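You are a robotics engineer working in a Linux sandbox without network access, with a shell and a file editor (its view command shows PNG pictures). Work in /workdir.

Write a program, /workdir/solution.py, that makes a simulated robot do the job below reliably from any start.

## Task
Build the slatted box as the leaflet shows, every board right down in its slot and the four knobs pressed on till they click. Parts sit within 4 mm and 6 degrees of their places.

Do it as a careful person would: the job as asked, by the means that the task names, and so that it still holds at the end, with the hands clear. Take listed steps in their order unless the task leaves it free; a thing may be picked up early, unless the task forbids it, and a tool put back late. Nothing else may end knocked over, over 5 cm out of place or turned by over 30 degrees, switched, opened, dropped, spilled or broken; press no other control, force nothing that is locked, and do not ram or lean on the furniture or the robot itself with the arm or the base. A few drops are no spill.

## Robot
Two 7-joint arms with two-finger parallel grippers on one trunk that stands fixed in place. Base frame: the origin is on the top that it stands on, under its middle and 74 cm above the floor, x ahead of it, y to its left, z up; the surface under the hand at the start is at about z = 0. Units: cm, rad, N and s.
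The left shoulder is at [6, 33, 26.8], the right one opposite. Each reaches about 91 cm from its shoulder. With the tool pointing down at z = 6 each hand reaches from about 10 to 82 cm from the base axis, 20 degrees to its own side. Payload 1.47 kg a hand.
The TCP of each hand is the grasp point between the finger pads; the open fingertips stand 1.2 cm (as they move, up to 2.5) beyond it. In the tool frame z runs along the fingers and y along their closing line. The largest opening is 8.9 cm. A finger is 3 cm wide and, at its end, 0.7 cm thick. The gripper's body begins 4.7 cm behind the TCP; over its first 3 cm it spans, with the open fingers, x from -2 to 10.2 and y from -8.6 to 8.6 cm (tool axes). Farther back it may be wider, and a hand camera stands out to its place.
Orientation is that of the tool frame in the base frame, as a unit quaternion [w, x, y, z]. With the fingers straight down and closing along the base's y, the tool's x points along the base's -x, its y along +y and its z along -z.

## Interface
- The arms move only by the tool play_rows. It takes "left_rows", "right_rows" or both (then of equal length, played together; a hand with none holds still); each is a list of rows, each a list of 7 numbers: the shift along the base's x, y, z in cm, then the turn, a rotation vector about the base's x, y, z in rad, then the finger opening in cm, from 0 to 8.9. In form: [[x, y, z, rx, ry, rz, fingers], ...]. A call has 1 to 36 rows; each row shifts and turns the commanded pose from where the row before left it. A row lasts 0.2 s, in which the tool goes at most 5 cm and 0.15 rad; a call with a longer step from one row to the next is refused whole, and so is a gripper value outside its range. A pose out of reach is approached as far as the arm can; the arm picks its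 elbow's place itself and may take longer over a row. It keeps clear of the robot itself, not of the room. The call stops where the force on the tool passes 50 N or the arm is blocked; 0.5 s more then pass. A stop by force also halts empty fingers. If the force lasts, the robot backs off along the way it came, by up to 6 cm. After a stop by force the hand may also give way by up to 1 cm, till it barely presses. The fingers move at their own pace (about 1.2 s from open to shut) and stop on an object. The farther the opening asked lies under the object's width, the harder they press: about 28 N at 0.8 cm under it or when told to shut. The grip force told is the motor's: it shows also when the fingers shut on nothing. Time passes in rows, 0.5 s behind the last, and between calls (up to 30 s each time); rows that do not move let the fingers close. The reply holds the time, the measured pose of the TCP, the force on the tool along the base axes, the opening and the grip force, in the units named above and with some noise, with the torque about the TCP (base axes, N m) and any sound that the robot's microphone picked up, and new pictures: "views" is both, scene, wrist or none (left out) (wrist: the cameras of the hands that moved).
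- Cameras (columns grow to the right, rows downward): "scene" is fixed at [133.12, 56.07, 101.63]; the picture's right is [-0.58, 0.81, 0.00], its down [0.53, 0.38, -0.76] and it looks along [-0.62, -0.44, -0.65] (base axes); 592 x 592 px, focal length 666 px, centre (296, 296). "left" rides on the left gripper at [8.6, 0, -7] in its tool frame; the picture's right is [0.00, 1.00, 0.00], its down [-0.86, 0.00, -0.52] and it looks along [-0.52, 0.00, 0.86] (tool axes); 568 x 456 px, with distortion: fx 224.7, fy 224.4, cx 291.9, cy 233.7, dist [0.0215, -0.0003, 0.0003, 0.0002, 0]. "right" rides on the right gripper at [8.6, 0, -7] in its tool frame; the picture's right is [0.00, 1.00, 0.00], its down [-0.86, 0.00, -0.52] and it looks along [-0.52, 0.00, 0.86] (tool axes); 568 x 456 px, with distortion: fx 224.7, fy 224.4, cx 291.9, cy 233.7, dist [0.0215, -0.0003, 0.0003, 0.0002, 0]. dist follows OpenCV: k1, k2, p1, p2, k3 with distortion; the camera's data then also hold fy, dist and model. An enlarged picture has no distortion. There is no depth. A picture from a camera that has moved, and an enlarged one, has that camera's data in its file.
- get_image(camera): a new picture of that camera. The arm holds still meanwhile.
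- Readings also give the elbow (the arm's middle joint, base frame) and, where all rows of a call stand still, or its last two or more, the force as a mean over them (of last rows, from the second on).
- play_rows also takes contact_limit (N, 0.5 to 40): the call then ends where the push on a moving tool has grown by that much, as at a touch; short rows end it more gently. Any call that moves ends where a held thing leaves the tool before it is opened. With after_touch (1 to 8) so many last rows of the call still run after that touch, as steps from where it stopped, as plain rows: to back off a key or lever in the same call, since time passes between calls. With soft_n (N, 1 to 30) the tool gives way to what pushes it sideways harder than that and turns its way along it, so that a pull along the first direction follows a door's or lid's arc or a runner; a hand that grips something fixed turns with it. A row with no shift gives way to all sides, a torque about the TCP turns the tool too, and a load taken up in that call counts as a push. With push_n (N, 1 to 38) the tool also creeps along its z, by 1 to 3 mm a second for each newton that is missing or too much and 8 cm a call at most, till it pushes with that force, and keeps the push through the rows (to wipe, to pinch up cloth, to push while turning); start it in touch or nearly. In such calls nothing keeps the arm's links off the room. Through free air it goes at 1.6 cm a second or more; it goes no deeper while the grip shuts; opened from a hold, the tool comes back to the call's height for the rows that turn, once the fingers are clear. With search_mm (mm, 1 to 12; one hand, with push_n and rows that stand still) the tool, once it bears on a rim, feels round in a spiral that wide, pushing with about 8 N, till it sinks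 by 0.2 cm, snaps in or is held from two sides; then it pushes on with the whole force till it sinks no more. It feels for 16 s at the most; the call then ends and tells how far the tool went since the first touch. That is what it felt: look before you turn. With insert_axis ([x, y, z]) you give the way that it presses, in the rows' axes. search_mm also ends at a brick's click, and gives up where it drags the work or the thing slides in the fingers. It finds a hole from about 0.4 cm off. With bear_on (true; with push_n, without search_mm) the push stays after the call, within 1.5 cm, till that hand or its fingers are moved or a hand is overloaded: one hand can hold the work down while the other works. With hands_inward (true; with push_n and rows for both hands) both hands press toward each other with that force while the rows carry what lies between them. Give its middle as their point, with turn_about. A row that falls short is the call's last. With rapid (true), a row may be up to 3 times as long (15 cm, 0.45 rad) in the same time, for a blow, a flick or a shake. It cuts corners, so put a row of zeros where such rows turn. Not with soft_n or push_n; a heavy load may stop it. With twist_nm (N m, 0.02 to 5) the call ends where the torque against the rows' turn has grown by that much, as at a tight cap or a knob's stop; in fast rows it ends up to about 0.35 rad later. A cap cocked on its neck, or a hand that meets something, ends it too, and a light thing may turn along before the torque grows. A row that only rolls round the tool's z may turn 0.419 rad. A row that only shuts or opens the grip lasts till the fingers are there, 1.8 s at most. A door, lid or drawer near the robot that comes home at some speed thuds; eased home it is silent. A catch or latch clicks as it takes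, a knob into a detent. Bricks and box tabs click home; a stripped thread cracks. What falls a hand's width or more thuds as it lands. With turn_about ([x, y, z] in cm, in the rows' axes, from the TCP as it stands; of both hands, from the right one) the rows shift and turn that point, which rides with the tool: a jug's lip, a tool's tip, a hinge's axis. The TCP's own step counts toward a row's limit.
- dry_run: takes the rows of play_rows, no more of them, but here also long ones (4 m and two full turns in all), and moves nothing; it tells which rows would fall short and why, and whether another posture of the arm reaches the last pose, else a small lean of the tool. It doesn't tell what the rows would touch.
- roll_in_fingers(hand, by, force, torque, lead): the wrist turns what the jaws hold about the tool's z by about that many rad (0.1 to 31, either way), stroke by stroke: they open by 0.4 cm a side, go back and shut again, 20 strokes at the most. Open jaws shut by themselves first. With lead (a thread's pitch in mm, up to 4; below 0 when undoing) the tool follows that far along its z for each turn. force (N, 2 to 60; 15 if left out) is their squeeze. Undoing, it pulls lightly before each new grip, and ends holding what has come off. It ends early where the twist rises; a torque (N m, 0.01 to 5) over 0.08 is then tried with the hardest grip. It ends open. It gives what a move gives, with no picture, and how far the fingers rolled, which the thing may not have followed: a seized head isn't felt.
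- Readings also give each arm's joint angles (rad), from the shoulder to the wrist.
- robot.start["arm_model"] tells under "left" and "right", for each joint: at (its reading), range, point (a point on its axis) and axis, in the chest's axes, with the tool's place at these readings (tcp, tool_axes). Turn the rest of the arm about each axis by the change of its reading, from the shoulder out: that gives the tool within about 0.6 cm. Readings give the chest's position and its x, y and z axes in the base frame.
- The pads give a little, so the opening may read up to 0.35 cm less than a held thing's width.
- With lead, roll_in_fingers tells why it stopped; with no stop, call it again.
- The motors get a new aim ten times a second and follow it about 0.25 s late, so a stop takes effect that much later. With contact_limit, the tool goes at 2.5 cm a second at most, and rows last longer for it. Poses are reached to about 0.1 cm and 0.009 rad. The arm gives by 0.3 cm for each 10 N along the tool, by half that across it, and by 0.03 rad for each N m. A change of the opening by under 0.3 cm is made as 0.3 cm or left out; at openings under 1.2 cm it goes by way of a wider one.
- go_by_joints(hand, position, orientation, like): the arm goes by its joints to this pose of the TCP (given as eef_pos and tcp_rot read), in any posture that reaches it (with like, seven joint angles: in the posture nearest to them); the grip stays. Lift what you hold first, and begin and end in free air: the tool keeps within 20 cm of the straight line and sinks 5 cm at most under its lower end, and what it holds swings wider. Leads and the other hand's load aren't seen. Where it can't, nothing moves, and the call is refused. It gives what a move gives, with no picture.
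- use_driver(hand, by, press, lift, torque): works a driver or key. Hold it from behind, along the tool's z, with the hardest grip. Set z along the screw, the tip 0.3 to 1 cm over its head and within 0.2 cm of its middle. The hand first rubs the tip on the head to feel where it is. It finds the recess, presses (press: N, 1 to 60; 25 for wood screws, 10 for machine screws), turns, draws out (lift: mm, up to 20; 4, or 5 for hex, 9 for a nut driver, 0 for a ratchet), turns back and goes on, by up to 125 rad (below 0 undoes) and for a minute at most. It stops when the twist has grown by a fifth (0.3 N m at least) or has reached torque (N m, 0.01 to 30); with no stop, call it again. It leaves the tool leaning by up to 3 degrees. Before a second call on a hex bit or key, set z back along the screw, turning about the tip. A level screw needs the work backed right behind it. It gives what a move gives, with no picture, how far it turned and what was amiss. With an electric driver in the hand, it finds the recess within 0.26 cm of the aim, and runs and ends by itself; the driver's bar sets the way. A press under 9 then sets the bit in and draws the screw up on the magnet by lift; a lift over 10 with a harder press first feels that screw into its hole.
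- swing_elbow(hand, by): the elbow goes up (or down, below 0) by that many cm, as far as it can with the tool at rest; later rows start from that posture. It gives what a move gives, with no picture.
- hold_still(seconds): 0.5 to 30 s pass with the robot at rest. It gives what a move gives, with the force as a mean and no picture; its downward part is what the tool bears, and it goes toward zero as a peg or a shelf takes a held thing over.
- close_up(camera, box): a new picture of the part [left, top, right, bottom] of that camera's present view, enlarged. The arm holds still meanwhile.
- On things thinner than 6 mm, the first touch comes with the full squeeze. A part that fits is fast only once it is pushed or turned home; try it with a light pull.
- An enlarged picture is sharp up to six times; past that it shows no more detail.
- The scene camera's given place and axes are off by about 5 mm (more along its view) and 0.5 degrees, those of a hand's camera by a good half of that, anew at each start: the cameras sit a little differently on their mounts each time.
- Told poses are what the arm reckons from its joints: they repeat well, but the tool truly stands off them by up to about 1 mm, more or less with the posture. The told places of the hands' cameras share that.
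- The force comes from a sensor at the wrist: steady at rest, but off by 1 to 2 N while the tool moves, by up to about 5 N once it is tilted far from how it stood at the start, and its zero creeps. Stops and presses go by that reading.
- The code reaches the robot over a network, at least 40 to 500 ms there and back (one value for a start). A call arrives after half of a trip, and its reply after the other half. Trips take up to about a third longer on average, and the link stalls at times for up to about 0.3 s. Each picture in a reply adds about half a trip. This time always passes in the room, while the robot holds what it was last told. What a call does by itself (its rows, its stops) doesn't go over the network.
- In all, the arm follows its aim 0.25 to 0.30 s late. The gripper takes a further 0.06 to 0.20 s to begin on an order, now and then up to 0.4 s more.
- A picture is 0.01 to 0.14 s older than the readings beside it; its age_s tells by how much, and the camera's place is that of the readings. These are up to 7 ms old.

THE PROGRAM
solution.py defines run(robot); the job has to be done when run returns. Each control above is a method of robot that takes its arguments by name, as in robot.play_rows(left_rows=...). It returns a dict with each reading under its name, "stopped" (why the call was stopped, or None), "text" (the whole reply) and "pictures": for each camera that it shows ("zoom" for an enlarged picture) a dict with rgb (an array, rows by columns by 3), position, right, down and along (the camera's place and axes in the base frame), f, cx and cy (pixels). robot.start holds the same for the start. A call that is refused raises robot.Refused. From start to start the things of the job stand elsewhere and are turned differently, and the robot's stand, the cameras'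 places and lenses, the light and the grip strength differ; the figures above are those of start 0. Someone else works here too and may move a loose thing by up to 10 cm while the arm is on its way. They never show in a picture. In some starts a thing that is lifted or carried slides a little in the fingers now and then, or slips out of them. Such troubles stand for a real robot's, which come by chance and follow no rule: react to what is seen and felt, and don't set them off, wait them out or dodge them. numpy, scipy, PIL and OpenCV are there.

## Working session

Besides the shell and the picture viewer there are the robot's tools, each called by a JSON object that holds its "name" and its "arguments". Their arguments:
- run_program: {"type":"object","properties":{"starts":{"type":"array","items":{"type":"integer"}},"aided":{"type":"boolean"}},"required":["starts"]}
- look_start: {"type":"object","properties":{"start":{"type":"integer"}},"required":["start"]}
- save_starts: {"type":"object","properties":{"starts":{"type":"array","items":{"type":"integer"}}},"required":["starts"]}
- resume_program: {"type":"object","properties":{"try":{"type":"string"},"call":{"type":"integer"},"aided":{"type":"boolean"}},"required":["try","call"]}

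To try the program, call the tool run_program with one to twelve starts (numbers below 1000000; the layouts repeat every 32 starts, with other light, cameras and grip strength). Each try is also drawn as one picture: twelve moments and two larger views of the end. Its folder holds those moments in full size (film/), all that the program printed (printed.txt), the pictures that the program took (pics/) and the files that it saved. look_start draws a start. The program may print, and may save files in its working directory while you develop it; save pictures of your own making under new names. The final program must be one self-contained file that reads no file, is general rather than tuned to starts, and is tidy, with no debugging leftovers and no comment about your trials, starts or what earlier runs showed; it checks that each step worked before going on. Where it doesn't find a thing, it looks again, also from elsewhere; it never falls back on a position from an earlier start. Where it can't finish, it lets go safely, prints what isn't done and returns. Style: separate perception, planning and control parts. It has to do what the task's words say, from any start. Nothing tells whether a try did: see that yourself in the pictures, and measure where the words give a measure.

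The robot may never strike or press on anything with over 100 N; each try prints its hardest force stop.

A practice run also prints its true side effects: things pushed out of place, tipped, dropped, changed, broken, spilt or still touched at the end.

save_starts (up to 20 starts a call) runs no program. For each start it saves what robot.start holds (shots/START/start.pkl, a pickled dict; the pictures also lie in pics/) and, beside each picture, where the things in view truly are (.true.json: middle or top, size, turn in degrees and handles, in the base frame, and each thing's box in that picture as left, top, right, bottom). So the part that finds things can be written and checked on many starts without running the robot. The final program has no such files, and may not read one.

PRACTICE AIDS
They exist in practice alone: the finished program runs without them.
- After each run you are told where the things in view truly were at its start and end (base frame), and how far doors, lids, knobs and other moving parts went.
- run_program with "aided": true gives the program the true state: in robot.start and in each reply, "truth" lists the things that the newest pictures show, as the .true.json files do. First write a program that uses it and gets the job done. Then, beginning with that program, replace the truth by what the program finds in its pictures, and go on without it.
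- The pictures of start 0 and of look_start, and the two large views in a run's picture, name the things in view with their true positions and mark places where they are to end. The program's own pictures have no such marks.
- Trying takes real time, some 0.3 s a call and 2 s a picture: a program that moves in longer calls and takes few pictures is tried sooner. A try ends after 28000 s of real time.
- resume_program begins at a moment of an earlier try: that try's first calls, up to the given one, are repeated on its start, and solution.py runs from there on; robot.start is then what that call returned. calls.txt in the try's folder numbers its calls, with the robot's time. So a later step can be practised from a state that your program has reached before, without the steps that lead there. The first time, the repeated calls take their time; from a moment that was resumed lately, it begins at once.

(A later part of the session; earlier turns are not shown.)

View /workdir/pics/fin_241.png

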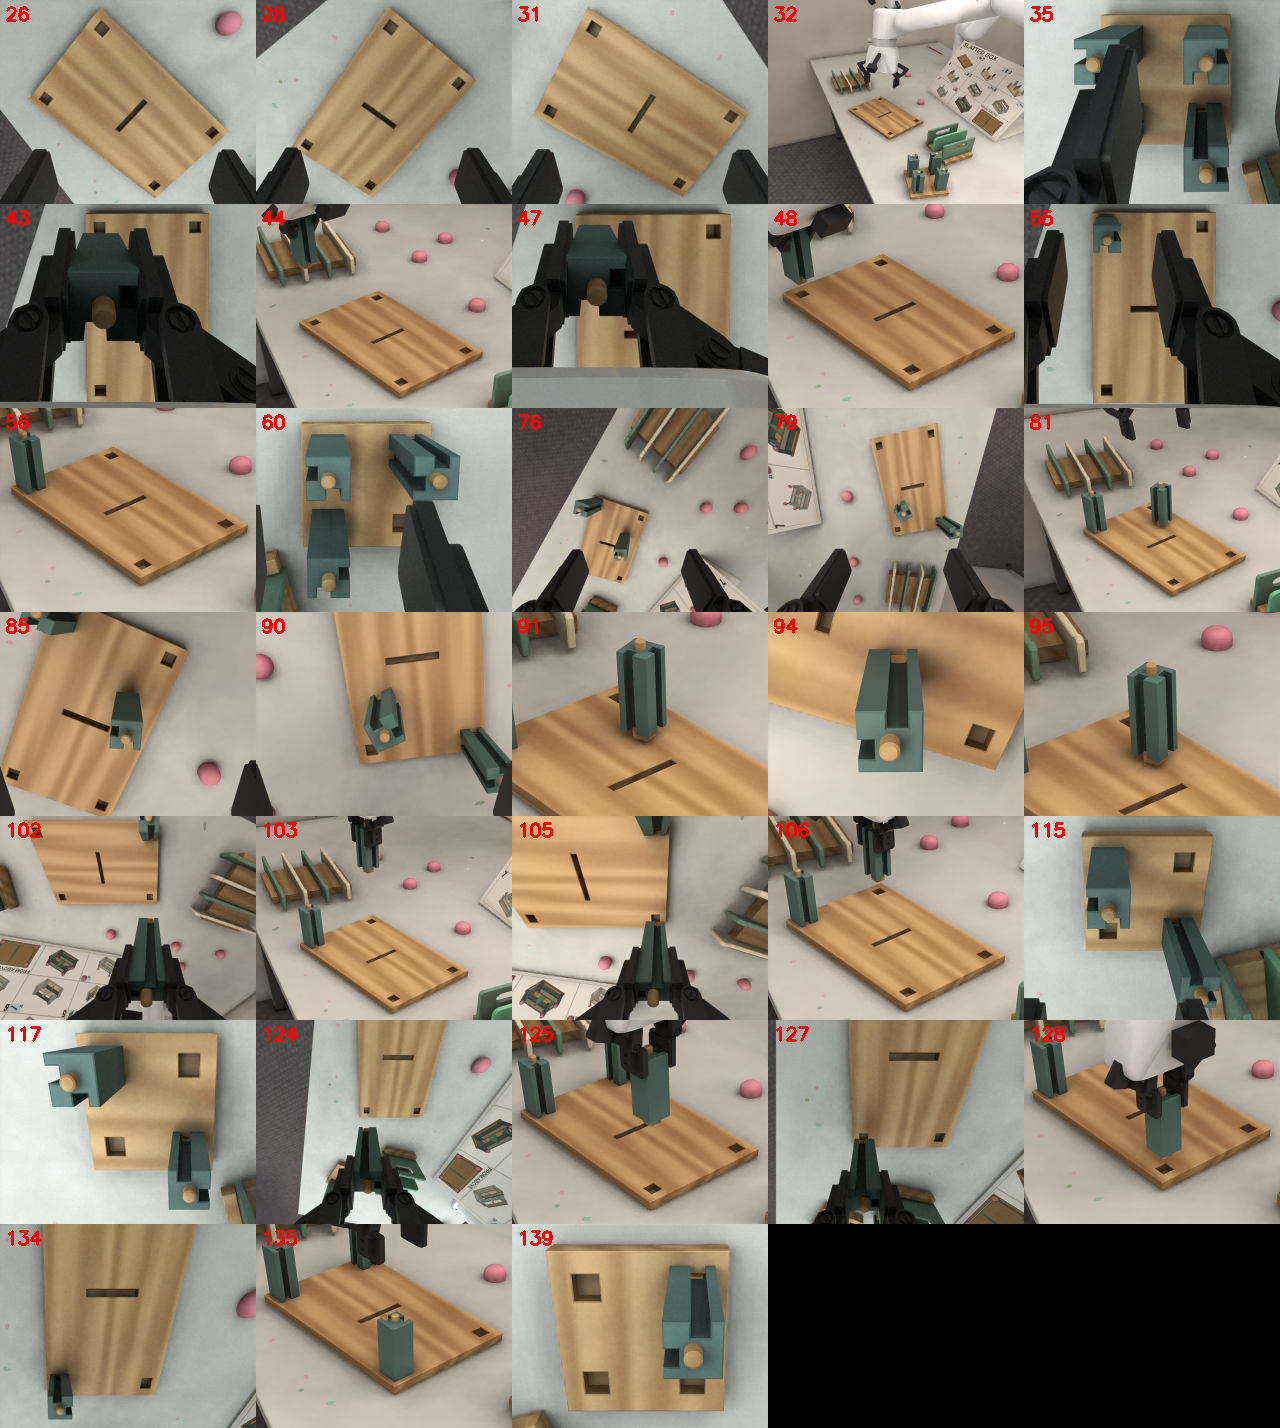

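```bash
cd /workdir && ls runs/035_start241; head -5 runs/035_start241/calls.txt; for s in 239 240 241 242 243 244 245 246 247 248 249 250; do echo "== $s: $(grep -ci -E 'thud|left the|leaves|slip' runs/035_start$s/calls.txt)"; done; sed -n 55,85p runs/035_start241/calls.txt | cut -c1-220
```

```text
calls.txt
film
film.png
pics
printed.txt
solution.py
1 4.4 s play_rows
2 8.9 s play_rows
3 11.8 s play_rows
4 12.2 s close_up
5 15.0 s play_rows
== 239: 0
== 240: 0
== 241: 0
== 242: 0
== 243: 0
== 244: 0
== 245: 0
== 246: 0
== 247: 0
== 248: 0
== 249: 0
== 250: 0
55 148.2 s swing_elbow
56 152.0 s play_rows
57 152.5 s close_up
58 156.3 s play_rows
59 159.6 s play_rows
60 160.1 s close_up
61 160.8 s close_up
62 167.8 s play_rows
63 171.2 s play_rows
64 171.6 s close_up
65 175.4 s play_rows
66 178.7 s play_rows
67 180.2 s swing_elbow
68 180.8 s close_up
69 181.5 s close_up
70 189.9 s play_rows
71 190.4 s close_up
72 191.1 s close_up
73 194.3 s play_rows
74 197.5 s play_rows
75 199.2 s play_rows
76 202.4 s play_rows
77 204.4 s play_rows
78 204.8 s close_up
79 205.7 s close_up
80 208.7 s play_rows
81 209.2 s close_up
82 210.1 s close_up
83 212.3 s play_rows
84 215.8 s play_rows
85 217.4 s play_rows
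```

View /workdir/pics/fin_242.png

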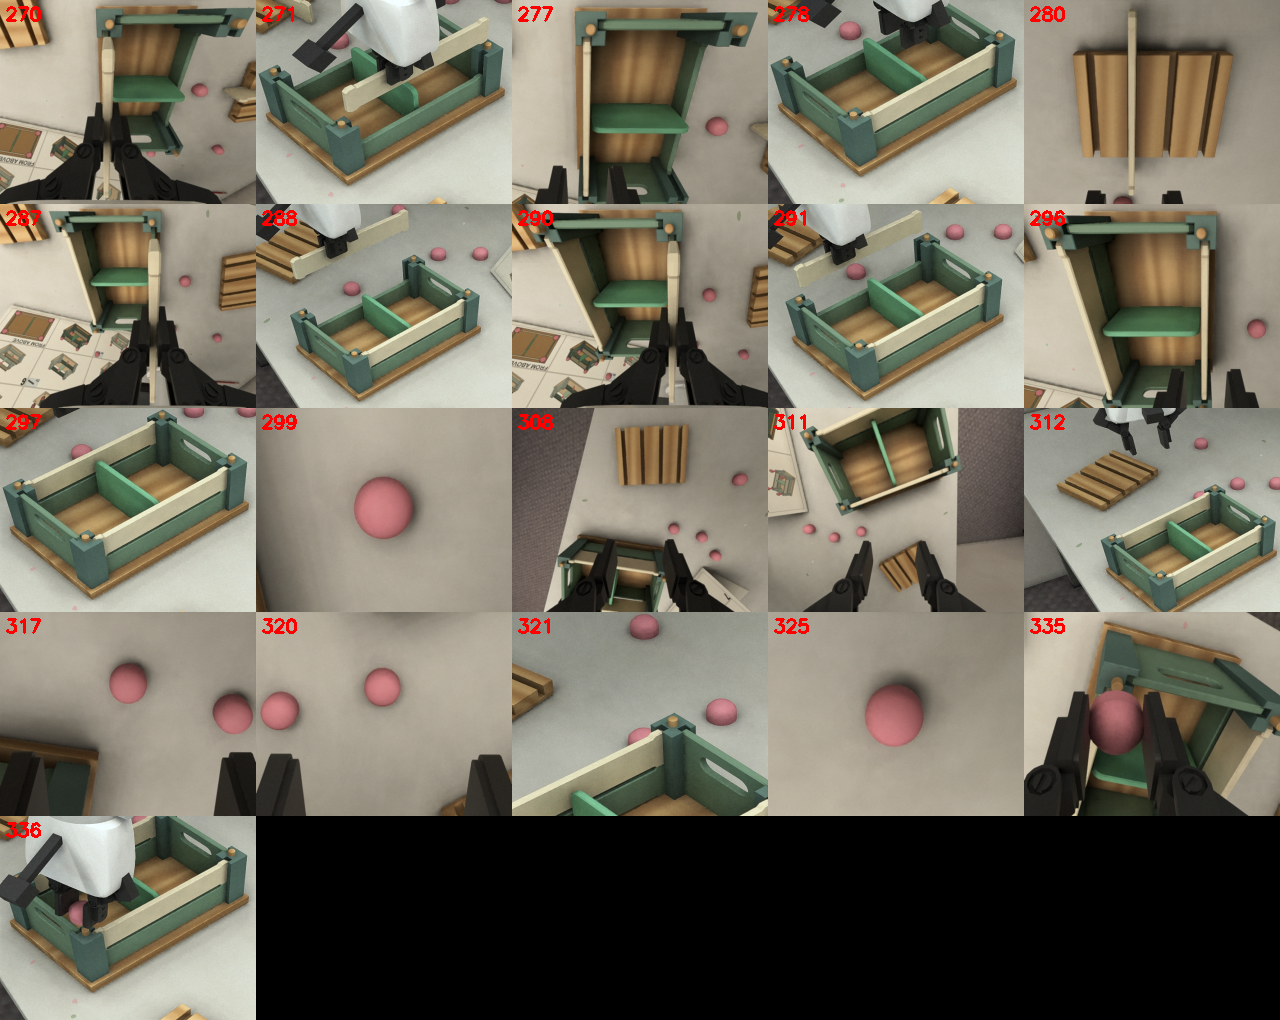

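```bash
cd /workdir && grep -n -E "^def |^class |^    def " solution.py | sed -n 1,200p | tail -90; grep -n -E "stopover|look_round|Dropped|Lost" solution.py
```

```text
1067:def wrist_of(side, tool):
1074:def stretch_of(side, tool):
1078:def top_elbow(side, tool):
1088:def eased(side, tool, stretch, rear=ELBOW_REAR):
1101:def strain(side, tool):
1112:def arm_room(side, tool, points):
1127:def crowding(side, tool, opening, obstacles, load=None):
1143:class Grasp:
1152:    def opening(self):
1156:def grasps(kind):
1175:def slot_grasps(kind):
1182:def rim_grasps(kind):
1194:def righting_grasps(knob):
1210:def carry_height(kind):
1214:def hover_over(kind, tool):
1220:def best_turn(side, kind, grasp, pose, turns, obstacles):
1235:class Transfer:
1246:def setback_cost(part_or_seat, side, grasp):
1250:def best_transfer(things, parts, seat):
1268:def bare_spots(things):
1275:def over_bare_spot(side, things):
1281:def stopovers(things, kind, free_seats):
1288:def occupants(seat, parts):
1292:def plan_for_seat(things, parts, seat, other_seats):
1307:def next_transfer(things, parts, seats, free_seats):
1316:def best_meeting(side, first, second):
1328:def hands_apart(first, second):
1330:    def hand(grasp, opening, back=0.0):
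1337:def pickups(things, part, ways, turns):
1348:def rescue(things, part, seats):
1356:    def easiest_seat(side, grasp):
1375:def next_effort(side, laid, grasp, others):
1385:def laying_down(things, part):
1404:def clear_shifts(part, others):
1406:    def slid(shift):
1422:def dragging(things, part):
1443:def sweep(side, start, goal, stride=3.5):
1456:def aloft(side, tool):
1460:def risk_of_loss(poses, floor):
1468:def ways_round(side, start, goal, floor):
1479:def route(side, start, goal, opening, obstacles, load=None):
1484:    def ahead(tool):
1505:def viewpoint(side, target, turn, height):
1514:def own_side(side, x, y, z, heading=0.0, tilt=0.0):
1534:class Astray(Exception):
1538:def in_rows(start, goal):
1545:class Eye:
1548:    def __init__(self, robot, name):
1554:    def look(self, pose, things, blockers):
1570:class Arm:
1573:    def __init__(self, robot, side):
1583:    def take_in(self, reply):
1600:    def send(self, steps, **options):
1607:    def play(self, poses, **options):
1619:    def glide(self, *goals, stride=2.0):
1623:    def untwist(self):
1628:    def is_flipped(self):
1632:    def regain_posture(self, facing=0.0):
1643:    def raise_elbow(self):
1649:    def follow(self, stations):
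1657:    def rise(self, height):
1660:    def rise_to(self, height):
1664:    def feel_along(self, shift, limit, stride=0.5):
1670:    def settle(self, goal, points=((0, 0, 0),), tolerance=0.1):
1678:    def press(self, forces):
1694:    def drag(self, shift):
1699:    def grip(self, opening):
1703:    def release(self):
1707:    def holds(self, grasp):
1710:    def look(self, things=(), blockers=()):
1714:    def body(self):
1735:class Stuck(Exception):
1739:class Builder:
1740:    def __init__(self, robot):
1750:    def reach(self, arm, goal, alone=True):
1764:    def travel(self, arm, goal, alone=True):
1770:    def look_from_afar(self, things=()):
1774:    def look_twice(self, arm, part, support):
1784:    def look_round(self, spot, radius):
1793:    def overviews(self):
1802:    def survey(self):
1814:    def calibrate(self, arm):
1826:    def calibrate_scene_camera(self):
1831:    def search(self, thing):
1838:    def search_knobs(self):
1846:    def hunt(self, part, seats, first_views):
1861:    def recover(self, part, seats):
1875:    def sight(self, arm, transfer):
1904:    def seize(self, arm, part, grasp, way_back):
1924:    def take(self, arm, part, grasp):
1281:def stopovers(things, kind, free_seats):
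1298:    for stop in stopovers(things, seat.kind, other_seats):
1308:    """What to do next to fill the seats with the parts: the hardest comes first, while others can be stopovers."""
1784:    def look_round(self, spot, radius):
1857:                if scene.find_fallen(self.look_round(part.middle, radius), part, 0.65):
1865:        views = self.look_round(part.middle, 22)
1871:            self.hunt(other, [other.seat], self.look_round(other.middle, 22))
2079:            seats += stopovers(self.scene.things, part.kind, self.vacant(self.slots, part.kind))
2124:            transfer = rescue(things, part, stopovers(things, kind, free_seats)) or laying_down(things, part)
2158:        views = self.look_round(self.floor.position, 16)[:2]
```

View /workdir/pics/fin_246.png

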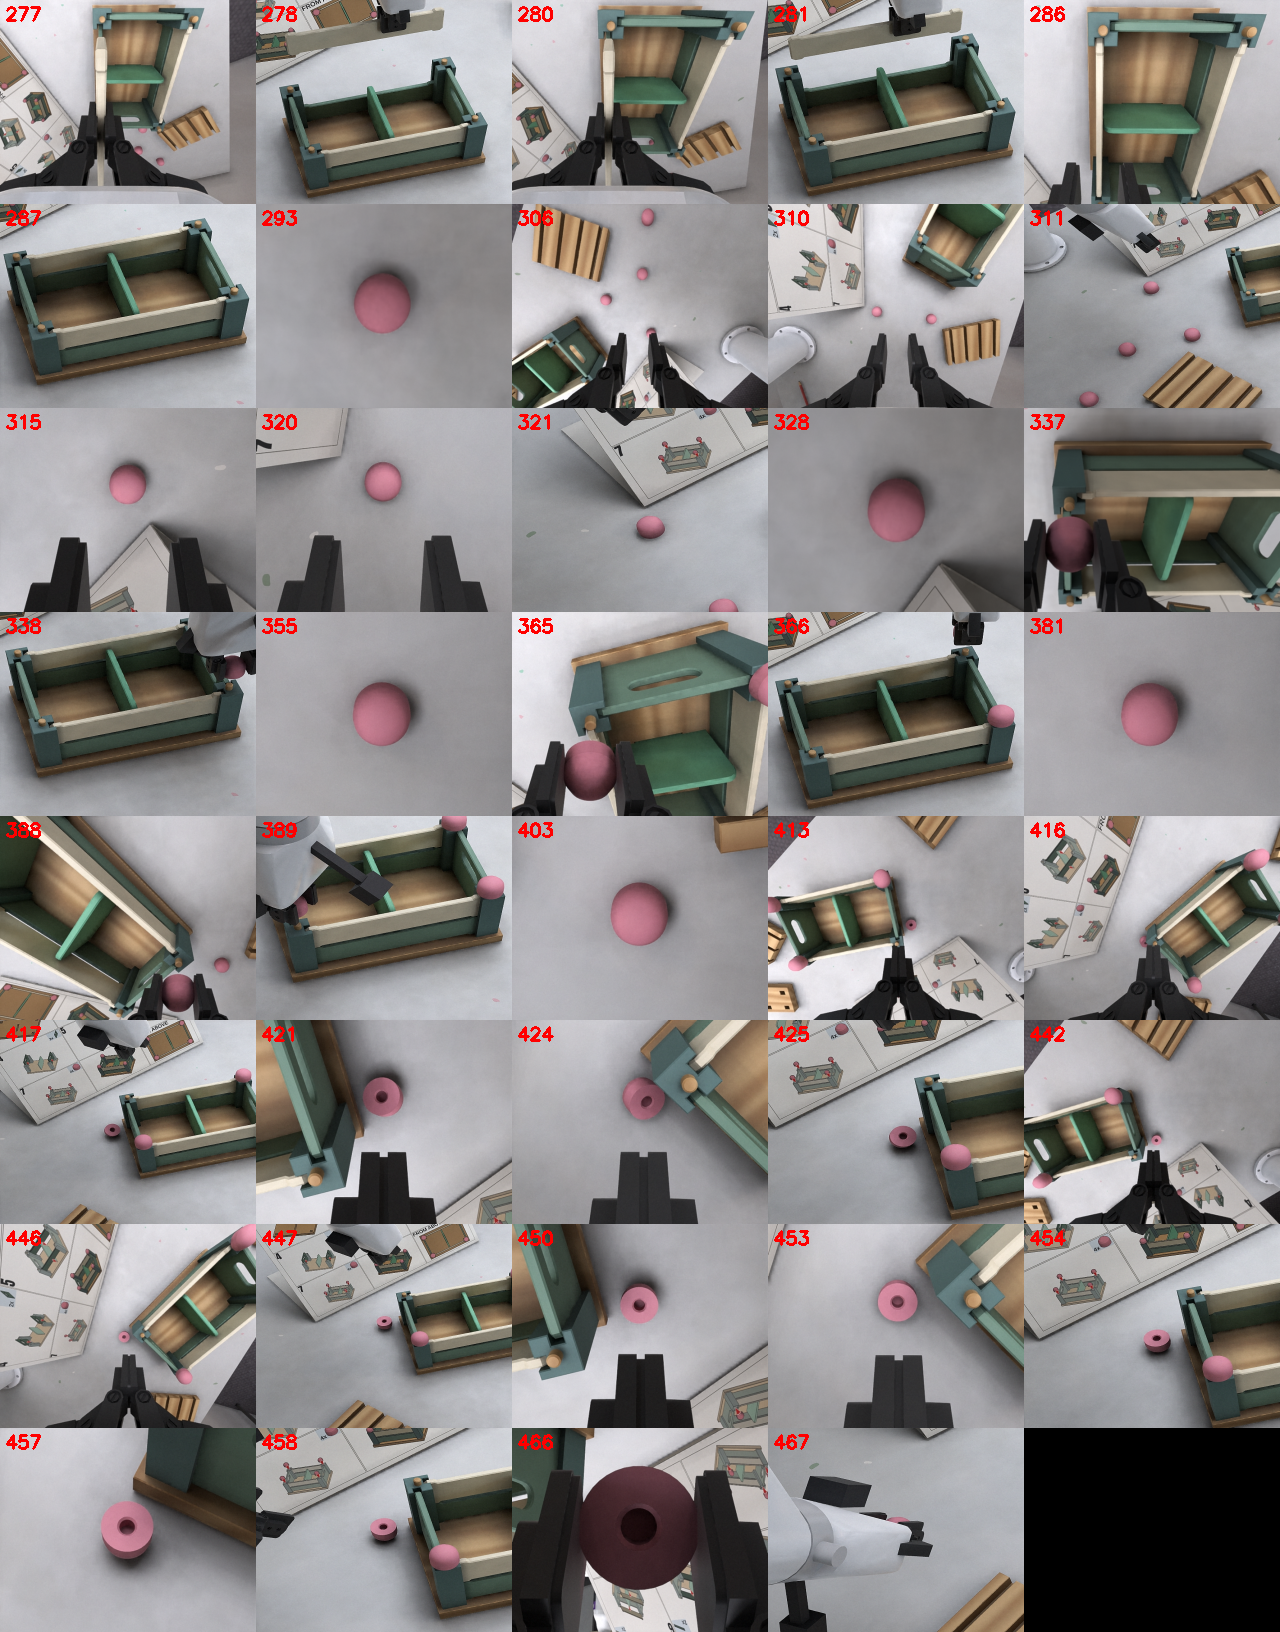

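```bash
cd /workdir && sed -n 1861,2191p solution.py
```

```text
    def recover(self, part, seats):
        """Empties the hands and finds a part that has gone astray, and then those that it has knocked away."""
        part.seat = None
        self.empty_hands()
        views = self.look_round(part.middle, 22)
        self.scene.follow_pushed(views)
        knocked = self.scene.take_out_knocked(views)
        self.hunt(part, seats, views)
        for other in knocked:
            self.scene.things.append(other)
            self.hunt(other, [other.seat], self.look_round(other.middle, 22))

    # ---- taking and putting

    def sight(self, arm, transfer):
        """Looks at a part from where it is to be taken; False if the plan has to be made anew."""
        part, scene = transfer.part, self.scene
        planned = part.pose = part.pose @ frame(yaw=transfer.pick_turn)
        arm.asked_opening = transfer.grasp.opening
        if not self.reach(arm, hover_over(part.kind, part.pose @ transfer.grasp.pose)):
            part.setbacks.append((arm.side, transfer.grasp.tilt))
            return False
        view = arm.look(scene.group(part))
        if not part.seat:
            if not scene.refit([view, self.look_from_afar([part])], part):
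                part.setbacks.append((arm.side, transfer.grasp.tilt))
                raise Astray
            return is_near(part.pose, planned, 1.0, 5)
        if not scene.track([view], part):
            self.search(part)
            return False
        if part.support:
            fit([view], [part], scene.things, IN_SLOT, reach=0.7)
        else:
            part.pose = frame((*part.position[:2], 0), yaw_of(planned))
            part.seat = table_seat(part.pose)
        scene.read_grooves(view)
        if part.solids is PLAIN_POST:
            self.travel(arm, viewpoint(arm.side, part.position, 0, 22))
            scene.read_grooves(arm.look([part]))
            return False
        return is_near(part.pose, planned, 1.5, 8)

    def seize(self, arm, part, grasp, way_back):
        """Comes up to a part from that far back and grips it; if the fingers don't get it, goes back there."""
        goal = part.pose @ grasp.pose
        near = shifted(goal, 5.5 * unit(way_back))
        arm.glide(shifted(goal, way_back), near)
        arm.settle(near, tolerance=0.15)
        touched = arm.feel_along((goal - near)[:3, 3], 6)
        if not touched or is_near(arm.tool, goal, 0.5, 3):
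            if not touched:
                arm.settle(goal)
            if touched or grasp.by_rims and arm.feel_along((0, 0, -0.9), 3, stride=0.15):
                arm.rise(0.35)
            arm.grip(0)
            if arm.holds(grasp):
                arm.load, part.seat = (part, grasp), None
                return True
            arm.grip(grasp.opening)
        arm.glide(shifted(goal, way_back))
        return False

    def take(self, arm, part, grasp):
        """Comes down on a part, grips it and lifts it."""
        goal = part.pose @ grasp.pose
        way_up = (hover_over(part.kind, goal) - goal)[:3, 3]
        if not self.seize(arm, part, grasp, way_up):
            part.setbacks.append((arm.side, grasp.tilt))
            raise Astray
        arm.glide(shifted(arm.aim, way_up), stride=1.5)

    def hand_over(self, giver, grasp):
        """Passes the part in one hand to the other, which takes it with this grasp."""
        (part, first_grasp), taker = giver.load, self.arms[other_side(giver.side)]
        taker.asked_opening = grasp.opening
        for _ in range(3):
            held = giver.load[1]
            cost, meeting = best_meeting(giver.side, held, grasp)
            if cost == np.inf or not hands_apart(held, grasp):
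                break
            self.travel(giver, meeting @ held.pose)
            self.travel(taker, part.pose @ grasp.pose @ frame((0, 0, -10)), alone=False)
            giver.grip(0)
            views = [taker.look([part], giver.body()), giver.look([part], taker.body()), self.look_from_afar([part])]
            self.scene.follow_in_hand(views, part, giver.tool)
            if not self.scene.refit(views, part):
                break
            giver.load = (part, replace(held, pose=inverse(part.pose) @ giver.tool))
            if is_near(giver.load[1].pose, held.pose, 2, 15) and self.seize(taker, part, grasp, -9 * taker.aim[:3, 2]):
                giver.release()
                giver.glide(giver.aim @ frame((0, 0, -8)))
                return taker
        part.setbacks.append((giver.side, first_grasp.tilt))
        raise Astray

    def take_aim(self, arm, seat, turn):
        """Looks at the part in the hand and at its seat: the tool's pose with the part seated.

        None if the seat isn't where it was.
        """
        part, grasp = arm.load
        views = self.look_twice(arm, part, seat.support)
        if views is None:
            return None
        self.scene.follow_in_hand(views, part, arm.tool)
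        arm.load = (part, replace(grasp, pose=inverse(part.pose) @ arm.tool))
        return seat.pose @ frame(yaw=turn) @ arm.load[1].pose

    def lower(self, arm, seat, goal, limit):
        """Lowers the tool, slowly near the rim and the bottom, till the push grows by the limit: the height left."""
        heights = [arm.aim[2, 3] - goal[2, 3]]
        while heights[-1] > -1.4:
            heights.append(heights[-1] - (0.5 if 1.0 < heights[-1] < seat.depth - 0.8 else 0.2))
        arm.play([shifted(arm.aim, (0, 0, height - heights[0])) for height in heights[1:]], contact_limit=limit)
        return arm.tool[2, 3] - goal[2, 3]

    def insert(self, arm, seat, goal):
        """Lowers the part in the hand into its seat; True if it is felt to be in, and can't but slide home."""
        corners = apply(goal @ inverse(arm.tool), arm.load[0].corners())
        foot = apply(inverse(goal), corners[corners[:, 2] < corners[:, 2].min() + 0.5])
        for nudge in NUDGES:
            above = shifted(goal, seat.pose[:3, :3] @ (*nudge, seat.depth + 0.7))
            arm.glide(above, stride=1.5)
            arm.settle(above, foot)
            short = self.lower(arm, seat, goal, 7)
            if not seat.support:
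                return True
            if not -0.4 < short - seat.depth < 0.4:
                break
        if short > 0.4:
            short = self.lower(arm, seat, goal, 11)
        return -0.4 < short < max(0.4, min(seat.depth - 3, 1.5))

    def shows_seated(self, arm, seat, turn):
        """Whether the part in the hand is seen in its seat, having slid in the fingers on the way."""
        part = arm.load[0]
        part.pose = seat.pose @ frame(yaw=turn)
        views = self.look_twice(arm, part, seat.support)
        return bool(views) and self.scene.misfit(views, part) < TOLERANCE

    def put(self, arm, seat, grasp):
        """Brings the part in the hand to a seat and lets it go there; False if it doesn't get in."""
        part, others = arm.load[0], self.scene.apart_from([arm.load[0]])
        for _ in range(1 if part.kind == "knob" else 2):
            cost, turn = best_turn(arm.side, part.kind, grasp, seat.pose, seat.turns, others)
            if cost == np.inf:
                return False
            if not self.reach(arm, hover_over(part.kind, seat.pose @ frame(yaw=turn) @ grasp.pose)):
                break
            goal = self.take_aim(arm, seat, turn)
            if goal is None:
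                self.search(seat.support)
                continue
            if (not is_near(arm.load[1].pose, grasp.pose, 0.6, 4)
                    and best_turn(arm.side, part.kind, arm.load[1], seat.pose, [turn], others)[0] == np.inf):
                if seat.support is self.floor:
                    break
                goal = seat.pose @ frame(yaw=turn) @ grasp.pose      # the slot levels a part that has swung
                arm.glide(at_height(goal, arm.aim[2, 3]))
            elif seat.support and arm.aim[2, 3] > goal[2, 3] + seat.depth + 4:
                arm.glide(shifted(goal, (0, 0, seat.depth + 2.5)))
                goal = self.take_aim(arm, seat, turn)
            if goal is not None and (self.insert(arm, seat, goal) or self.shows_seated(arm, seat, turn)):
                arm.release()
                part.pose, part.seat = seat.pose @ frame(yaw=turn), seat
                arm.rise_to(max(carry_height(part.kind), arm.aim[2, 3] + 4))
                return True
            arm.rise_to(carry_height(part.kind))
        seat.setbacks.append((arm.side, grasp.tilt))
        return False

    def empty_hands(self):
        """Lays what is still in a hand on a bare spot, and lifts both hands clear."""
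        for arm in self.arms.values():
            while arm.load:
                with suppress(Astray):
                    arm.rise_to(CARRY_HEIGHT)
                    self.travel(arm, over_bare_spot(arm.side, self.scene.apart_from([arm.load[0]])))
                    arm.feel_along((0, 0, -CARRY_HEIGHT), 4)
                    arm.release()
            arm.rise_to(CARRY_HEIGHT)

    def press_down(self, arm, part, grasp, forces):
        """Presses with the shut fingertips on a part's top where it was held: by how much that is then too high."""
        back, top = arm.aim, apply(part.pose, (grasp.pose[0, 3], 0, part.height))
        tip = (-np.clip(tilt_of(back) / 12, -1.3, 1.3), 0, fingertip_reach(0))
        on_top = shifted(back, top - apply(back, tip))
        above = at_height(on_top, max(back[2, 3], on_top[2, 3] + 1.5))
        arm.grip(0)
        arm.glide(above)
        arm.settle(above)
        touched = arm.feel_along((0, 0, (on_top - above)[2, 3] - 1.3), 5, stride=0.25)
        lowest = apply(arm.press(forces) if touched else arm.tool, tip)
        arm.asked_opening = grasp.opening
        arm.glide(above)
        return lowest[2] - top[2] if touched else np.inf

    def confirm(self, arm, part, grasp):
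        """Makes sure that a part that has been let go in the box is right down in its place; False if it isn't."""
        self.travel(arm, hover_over(part.kind, part.pose @ grasp.pose))
        if part.kind == "knob":
            clicks = arm.clicks
            for _ in range(2):
                height = self.press_down(arm, part, grasp, CLICK_FORCES)
                if arm.clicks > clicks:
                    return True
            return height < TOLERANCE
        views = self.look_twice(arm, part, part.support)
        return (views and self.scene.misfit(views, part) < TOLERANCE
                or self.press_down(arm, part, grasp, SEATING_FORCES) < TOLERANCE)

    def carry_out(self, transfer):
        arm, part, grasp, seats = self.arms[transfer.side], transfer.part, transfer.grasp, [transfer.seat]
        try:
            if not self.sight(arm, transfer):
                return
            seats += [part.seat] if part.seat else []
            seats += stopovers(self.scene.things, part.kind, self.vacant(self.slots, part.kind))
            self.take(arm, part, grasp)
            if transfer.second_grasp:
                arm, grasp = self.hand_over(arm, transfer.second_grasp), transfer.second_grasp
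            if not any(self.put(arm, seat, grasp) for seat in seats):
                raise Astray
            if not part.support:      # laid on the table, it may have rolled over
                self.recover(part, [])
        except Astray:
            self.recover(part, seats)
        if part.seat in self.seats and not self.confirm(arm, part, grasp):
            self.recover(part, [])

    def drag_clear(self, part):
        """Drags a loose part that can't be gripped where it lies into the open; False if there is no way."""
        way = dragging(self.scene.things, part)
        if way:
            side, tool, shift = way
            arm = self.arms[side]
            part.dead_ends.append(part.middle)
            arm.asked_opening = 0
            self.travel(arm, hover_over(part.kind, tool))
            arm.glide(shifted(tool, (0, 0, 1.5)))
            if arm.feel_along((0, 0, -2.5), 3, stride=0.25):
                arm.drag(shift)
            self.recover(part, [])
        return bool(way)

    # ---- the steps

    def vacant(self, seats, kind):
        """Those of the seats for this kind of part in which nothing stands."""
        return [seat for seat in seats if seat.kind == kind and not occupants(seat, self.scene.of_kind(kind))]

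    def unfilled(self, kind):
        """The seats in the box that haven't got their part of this kind for good."""
        return [seat for seat in self.seats
                if seat.kind == kind and all(thing.seat is not seat for thing in self.scene.things)]

    def advance(self, kind):
        """Makes one move toward filling the seats of a kind, with a fallen part first; False if there is none."""
        things, free_seats = self.scene.things, self.vacant(self.slots + self.seats, kind)
        parts = [part for part in self.scene.of_kind(kind) if part.seat and part.seat not in self.seats]
        fallen = [part for part in self.scene.of_kind(kind) if not part.seat]
        for part in fallen:
            transfer = rescue(things, part, stopovers(things, kind, free_seats)) or laying_down(things, part)
            if transfer:
                self.carry_out(transfer)
            if transfer or self.drag_clear(part):
                return True
        transfer = next_transfer(things, parts, self.unfilled(kind), free_seats)
        if transfer:
            self.carry_out(transfer)
            for part in fallen:       # it may have leaned on what was taken
                self.recover(part, [])
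        return bool(transfer) or any(self.drag_clear(part) for part in parts if not part.support)

    def next_kind(self):
        """The kind of part of the first step that isn't done; None at the end."""
        return next((kind for kind, _, _ in STEPS if self.unfilled(kind)), None)

    def prepare(self):
        """Finds the kit and learns how the three cameras sit."""
        for arm in self.arms.values():
            arm.untwist()
        views = self.survey()
        self.floor = self.scene.of_kind("floor")[0]
        self.slots = [thing.seat for thing in self.scene.things if thing.support]
        self.seats = [Seat(kind, place, self.floor, depth, SYMMETRY[kind])
                      for kind, depth, places in STEPS for place in places]
        for arm in reversed(self.arms.values()):
            self.calibrate(arm)
        for thing in self.scene.things:
            if thing is not self.floor and not thing.support:
                self.scene.track(views, thing)
        self.calibrate_scene_camera()

    def inspect(self):
        """The parts at the top of the finished box that don't show in their places."""
        views = self.look_round(self.floor.position, 16)[:2]
        self.scene.track(views, self.floor)
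        return [part for part in self.scene.group(self.floor)[1:]
                if part.kind not in ("post", "green slat") and self.scene.misfit(views, part, 0.4) > 0.7]

    def build(self):
        self.prepare()
        for moves, kind in enumerate(iter(self.next_kind, None)):
            if kind == "knob" and len(self.scene.of_kind(kind)) < len(CORNERS):
                self.search_knobs()
            if moves > MOST_MOVES or not self.advance(kind):
                raise Stuck(f"the next {kind} can't be brought to its place")
        for part in self.inspect():
            print(f"Not sure that the {part.kind} at {part.position[:2].round()} is right in its place.")

    def withdraw(self):
        """Leaves the hands empty and high, and the right shoulder's housing turned away from the leaflet's stand."""
        self.empty_hands()
        self.travel(self.arms["left"], RESTS["left"], alone=False)
        self.arms["right"].regain_posture(facing=25)


def run(robot):
    builder = Builder(robot)
    try:
        builder.build()
    except (Stuck, robot.Refused) as reason:
        print(f"Can't go on: {reason}.")
        for kind, _, places in STEPS:
            left = len(builder.unfilled(kind)) if builder.seats else len(places)
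            if left:
                print(f"Not done: {kind}, {left} of {len(places)}.")
    with suppress(Stuck, robot.Refused):
        builder.withdraw()
```

View /workdir/pics/fin_246b.png

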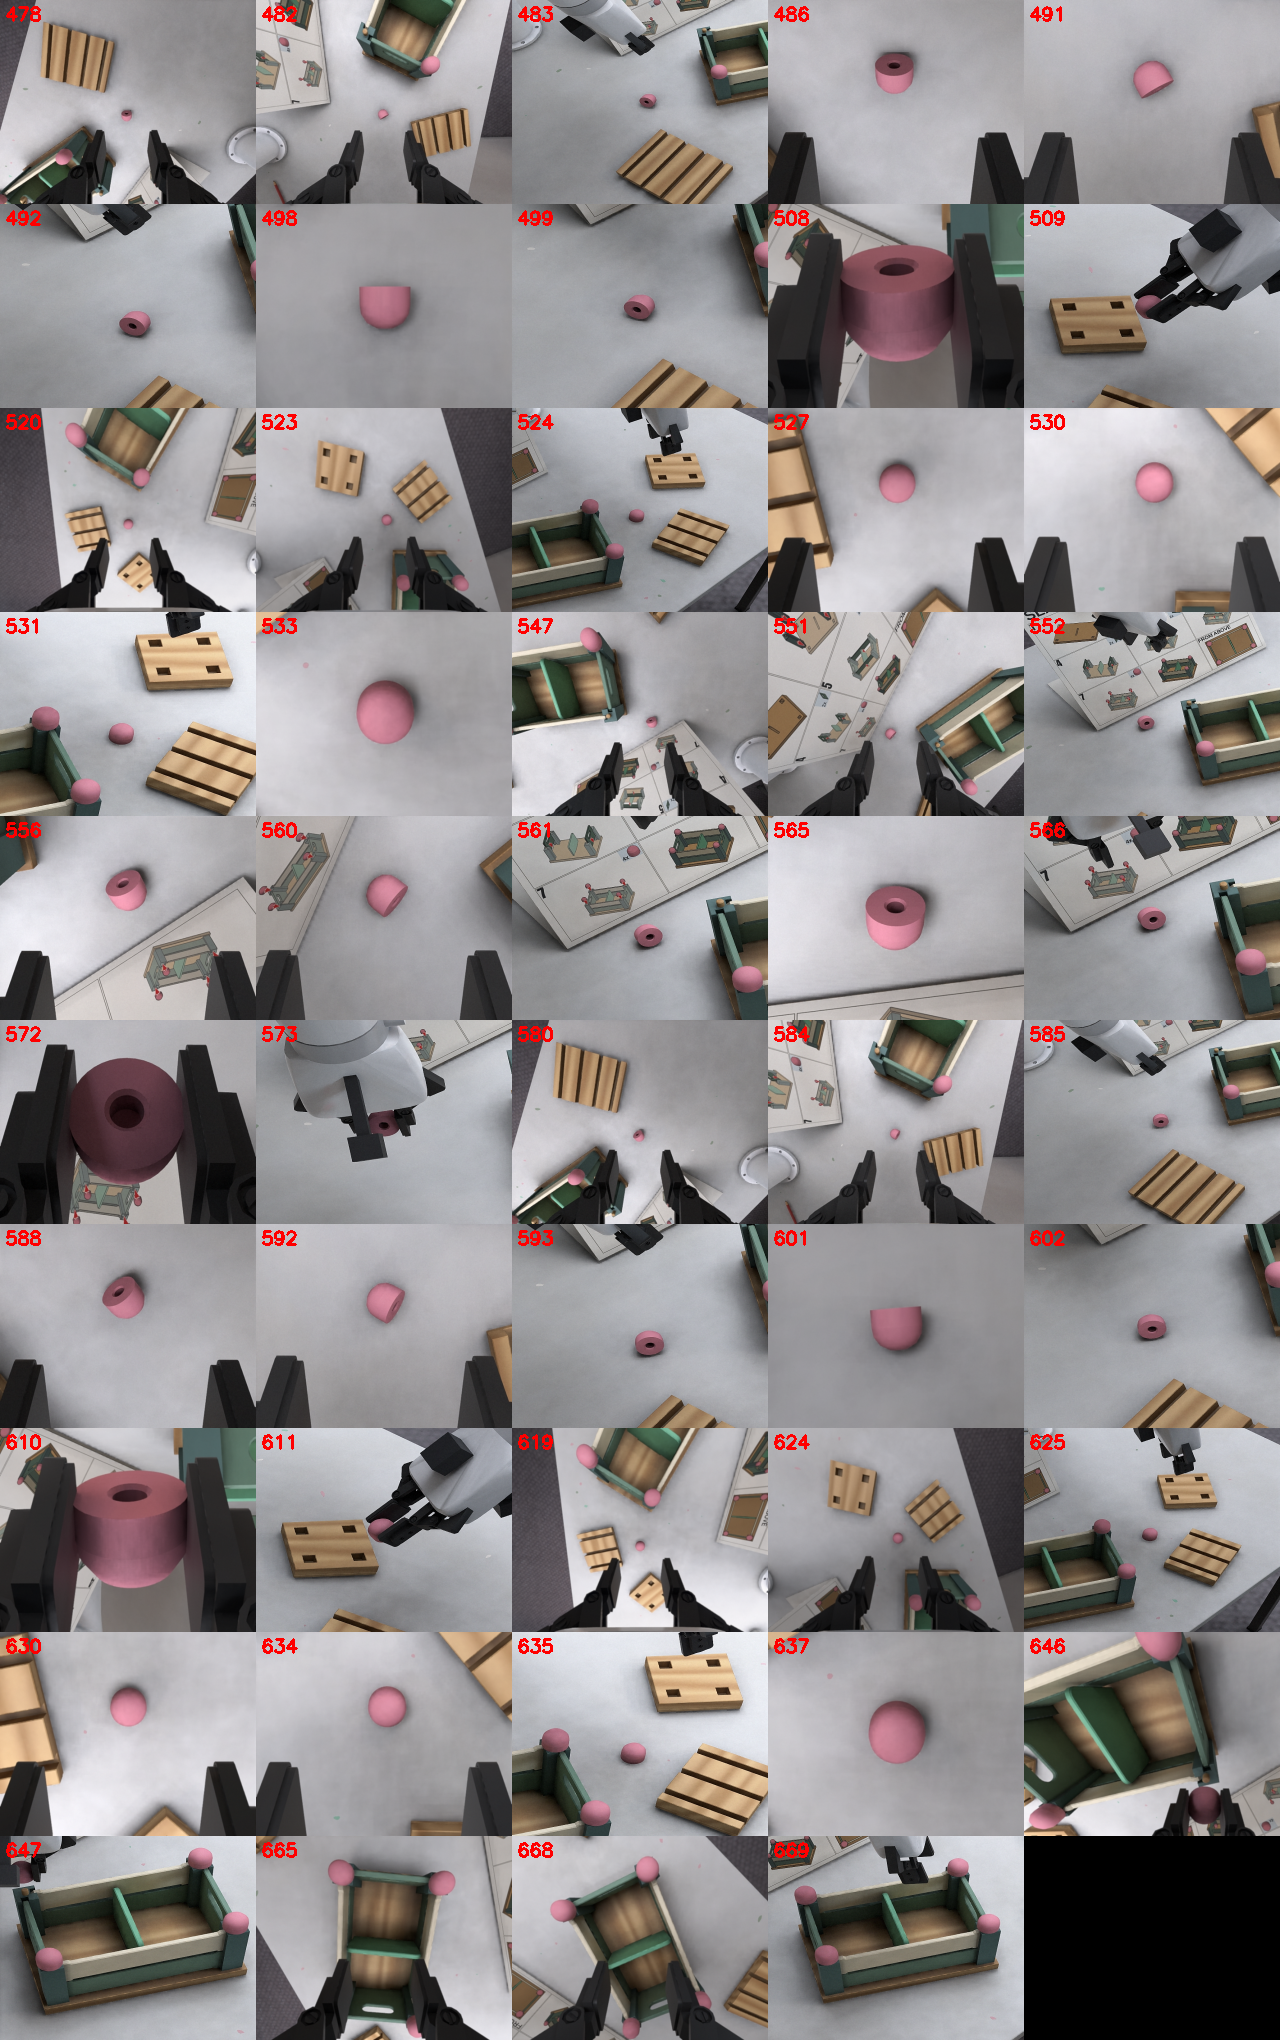

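```bash
cd /workdir && sed -n 1268,1314p solution.py; sed -n 1583,1618p solution.py; sed -n 1699,1712p solution.py; sed -n 1750,1792p solution.py; sed -n 28,45p runs/035_start241/calls.txt
```

```text
def bare_spots(things):
    """Places on the table with nothing near them, the roomiest first."""
    spots = np.array([(x, y, 0.0) for x in (36, 44, 52, 60) for y in range(-24, 25, 6)])
    rooms = cdist(spots[:, :2], np.vstack([thing.skin() for thing in things])[:, :2]).min(1)
    return [frame(spots[i]) for i in np.argsort(-rooms) if rooms[i] > 4.5]


def over_bare_spot(side, things):
    """A pose from which a hand can come down on the table, with as much room as it can reach."""
    tools = [tool_pose((*spot[:2, 3], CARRY_HEIGHT), 0) for spot in bare_spots(things)]
    return next((tool for tool in tools if strain(side, tool) < 2), own_side(side, 40, 20, CARRY_HEIGHT))


def stopovers(things, kind, free_seats):
    """Where a part may be put down, to be taken on with another grasp or hand."""
    if kind == "knob":
        return [table_seat(spot) for spot in bare_spots(things)]
    return [replace(seat, turns=FITTING_TURNS[kind]) for seat in free_seats]


def occupants(seat, parts):
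    return [part for part in parts if part.seat and part.distance(apply(seat.pose, [(0, 0, 1)]))[0] < 0.1]


def plan_for_seat(things, parts, seat, other_seats):
    """The first transfer on the way to filling the seat, and the cost of the whole way."""
    direct = best_transfer(things, parts, seat)
    best = (direct.cost if direct else np.inf, direct)
    if best[0] < STOPOVER_COST:
        return best
    for stop in stopovers(things, seat.kind, other_seats):
        waiting = Thing(seat.kind, stop.pose, seat=stop)
        second = best_transfer([*things, waiting], [waiting], seat)
        first = second and STOPOVER_COST + second.cost < best[0] and best_transfer(things, parts, stop)
        if first and STOPOVER_COST + first.cost + second.cost < best[0]:
            best = (STOPOVER_COST + first.cost + second.cost, first)
    return best


def next_transfer(things, parts, seats, free_seats):
    """What to do next to fill the seats with the parts: the hardest comes first, while others can be stopovers."""
    plans = [plan_for_seat(things, occupants(seat, parts) or parts, seat,
                           [other for other in free_seats if other is not seat])
             for seat in [seat for seat in seats if seat in free_seats] or seats]
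    plans = [plan for plan in plans if plan[1]]
    return max(plans, key=lambda plan: plan[0])[1] if plans else None

    def take_in(self, reply):
        w, x, y, z = reply[f"{self.side}_tcp_rot"]
        self.tool = frame(reply[f"{self.side}_eef_pos"])
        self.tool[:3, :3] = Rotation.from_quat([x, y, z, w]).as_matrix()
        self.opening = reply[f"{self.side}_opening"]
        self.elbow = np.array(reply[f"{self.side}_elbow"])
        self.joints = reply[f"{self.side}_joint angles"]
        self.clicks += "snap" in str(reply.get("heard"))
        if self.load:
            part, grasp = self.load
            part.pose = self.tool @ inverse(grasp.pose)
            lost = "left the tool" in str(reply["stopped"]) or self.opening < 0.3
            if lost or not self.holds(grasp):
                self.load = None if lost else (part, replace(grasp, width=self.opening))
                self.aim = self.tool
                raise Astray

    def send(self, steps, **options):
        """Plays rows of shifts and turns; tells why they were stopped, if they were."""
        rows = np.round([[*step, self.asked_opening] for step in steps], 5).tolist()
        reply = self.robot.play_rows(**{f"{self.side}_rows": rows}, **options)
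        self.take_in(reply)
        return reply["stopped"]

    def play(self, poses, **options):
        """Takes the tool through the poses; False if it is stopped or falls short."""
        poses = [pose for leg in zip([self.aim, *poses], poses) for pose in in_rows(*leg)]
        for first in range(0, len(poses), ROWS_PER_CALL):
            batch = poses[first:first + ROWS_PER_CALL]
            stopped = self.send([step_between(*pair) for pair in zip([self.aim, *batch], batch)], **options)
            miss = step_between(batch[-1], self.tool)
            self.aim = self.tool if stopped or np.linalg.norm(miss) > 0.2 else stepped(batch[-1], 0.4 * miss)
            if stopped or not is_near(self.tool, batch[-1], 2.0, 8):
                return False
        return True

    def grip(self, opening):
        self.asked_opening = opening
        self.play([self.aim])

    def release(self):
        grasp, self.load = self.load[1], None
        self.grip(grasp.opening)

    def holds(self, grasp):
        return abs(self.opening - grasp.width) < 0.3

    def look(self, things=(), blockers=()):
        hand = Thing("hand", self.tool, hand_shape(round(self.opening, 1)))
        return self.eye.look(self.tool @ self.eye_in_tool, things, [hand, *blockers])
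    def reach(self, arm, goal, alone=True):
        """Takes a hand to a pose at carrying height or above, if it can; with `alone` the other makes room first."""
        for other in self.arms.values():
            if alone and other is not arm:
                self.travel(other, RESTS[other.side], alone=False)
        if np.abs(arm.tool - goal)[:3].max() < 0.2:
            return True
        for attempt in range(3):
            if attempt or arm.is_flipped():
                arm.regain_posture()
            if arm.follow(route(arm.side, arm.aim, goal, round(arm.opening, 1), self.scene.things, arm.load)):
                return True
        return False

    def travel(self, arm, goal, alone=True):
        if not self.reach(arm, goal, alone):
            raise Stuck(f"the {arm.side} arm can't get to {goal[:3, 3].round()}")

    # ---- looking round

    def look_from_afar(self, things=()):
        bodies = [body for arm in self.arms.values() for body in arm.body()]
        return self.scene_eye.look(self.scene_eye.start_pose, things, bodies)

    def look_twice(self, arm, part, support):
        """Views of a part from the hand and from afar, both set right by the support; None if that has moved."""
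        things = [part, support] if support else [part]
        near = arm.look(things)
        if support and not self.scene.track([near], support):
            return None
        far = self.look_from_afar(things)
        known = [thing for thing in self.scene.group(support) if thing is not part] if support else []
        return [near, far] if not known or self.scene.align(far, known) else [near]

    def look_round(self, spot, radius):
        """Views of what is round a spot, from two sides and from afar."""
        arm, views = self.arms["left" if spot[1] > 0 else "right"], []
        area = [Thing("area", frame((*spot[:2], 0)), [turned([(radius, 0), (radius, 10)], "plain", sides=8)])]
        for turn in (-75, 75):
            self.travel(arm, viewpoint(arm.side, (*spot[:2], 3), turn, 25))
            views.append(arm.look(area))
        return [*views, self.look_from_afar(area)]

28 83.1 s play_rows
29 84.9 s play_rows
30 88.2 s play_rows
31 92.2 s play_rows
32 92.7 s close_up
33 93.5 s close_up
34 96.7 s play_rows
35 97.3 s close_up
36 98.1 s close_up
37 100.4 s play_rows
38 104.0 s play_rows
39 105.6 s play_rows
40 108.6 s play_rows
41 109.1 s close_up
42 110.0 s close_up
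43 115.5 s play_rows
44 118.9 s play_rows
45 119.4 s close_up
```

View /workdir/pics/fin_243.png

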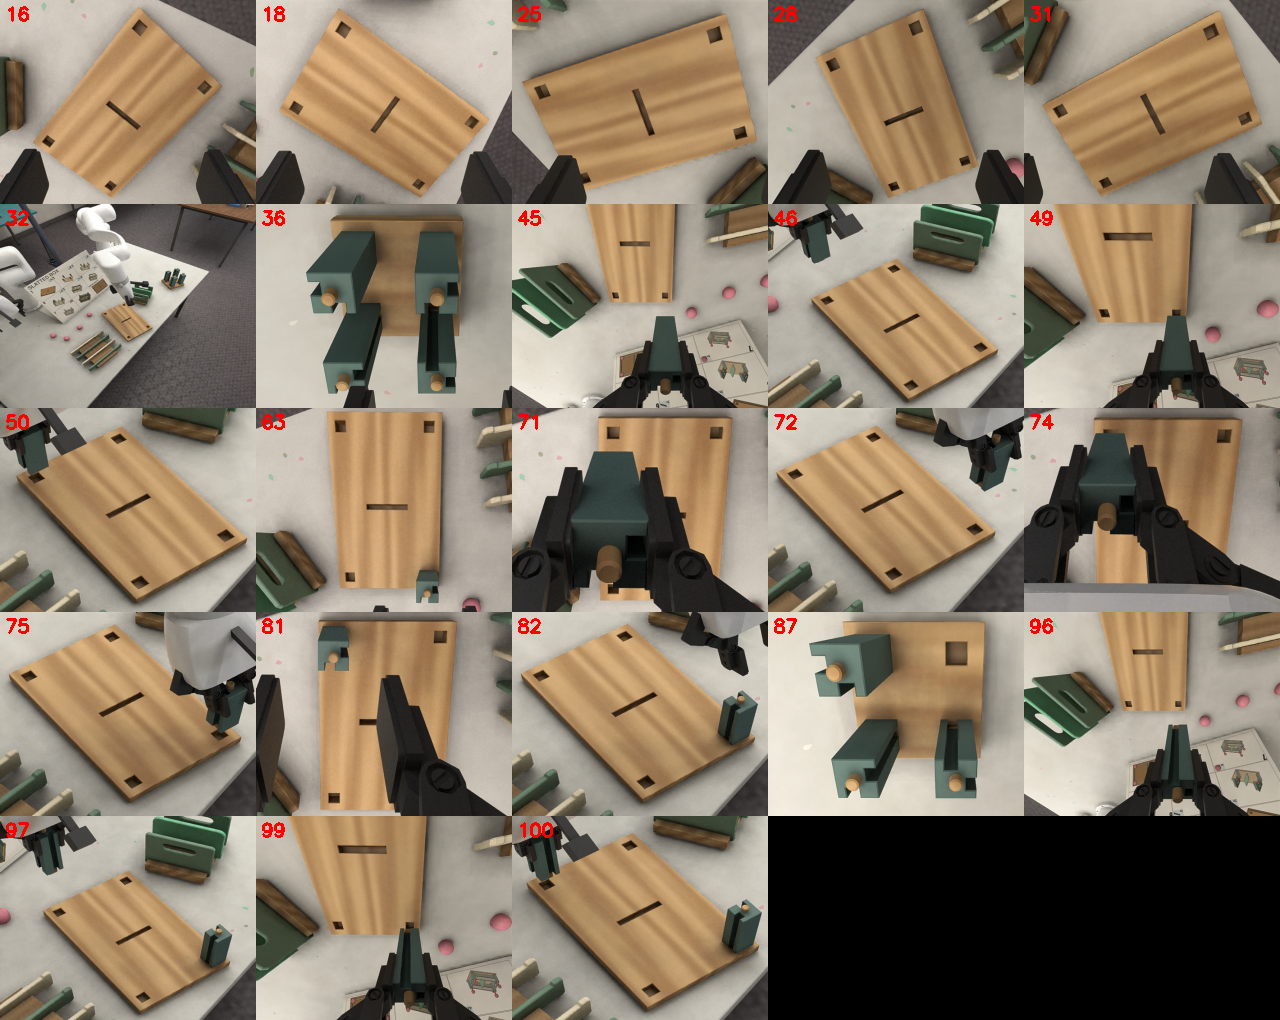

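```bash
cd /workdir && sed -n 45,58p runs/035_start241/calls.txt; ls runs/035_start241/pics | awk -F_ '$1>=56 && $1<=81' | grep png; ls runs/035_start241/film
```

```text
45 119.4 s close_up
46 122.8 s play_rows
47 126.3 s play_rows
48 128.1 s play_rows
49 131.4 s play_rows
50 134.9 s play_rows
51 138.1 s play_rows
52 141.6 s play_rows
53 142.9 s swing_elbow
54 146.3 s play_rows
55 148.2 s swing_elbow
56 152.0 s play_rows
57 152.5 s close_up
58 156.3 s play_rows
056_zoom.png
060_zoom.png
076_zoom.png
079_zoom.png
081_zoom.png
00_0s.png
01_48s.png
02_83s.png
03_123s.png
04_180s.png
05_228s.png
06_317s.png
07_395s.png
08_548s.png
09_761s.png
10_847s.png
11_982s.png
```

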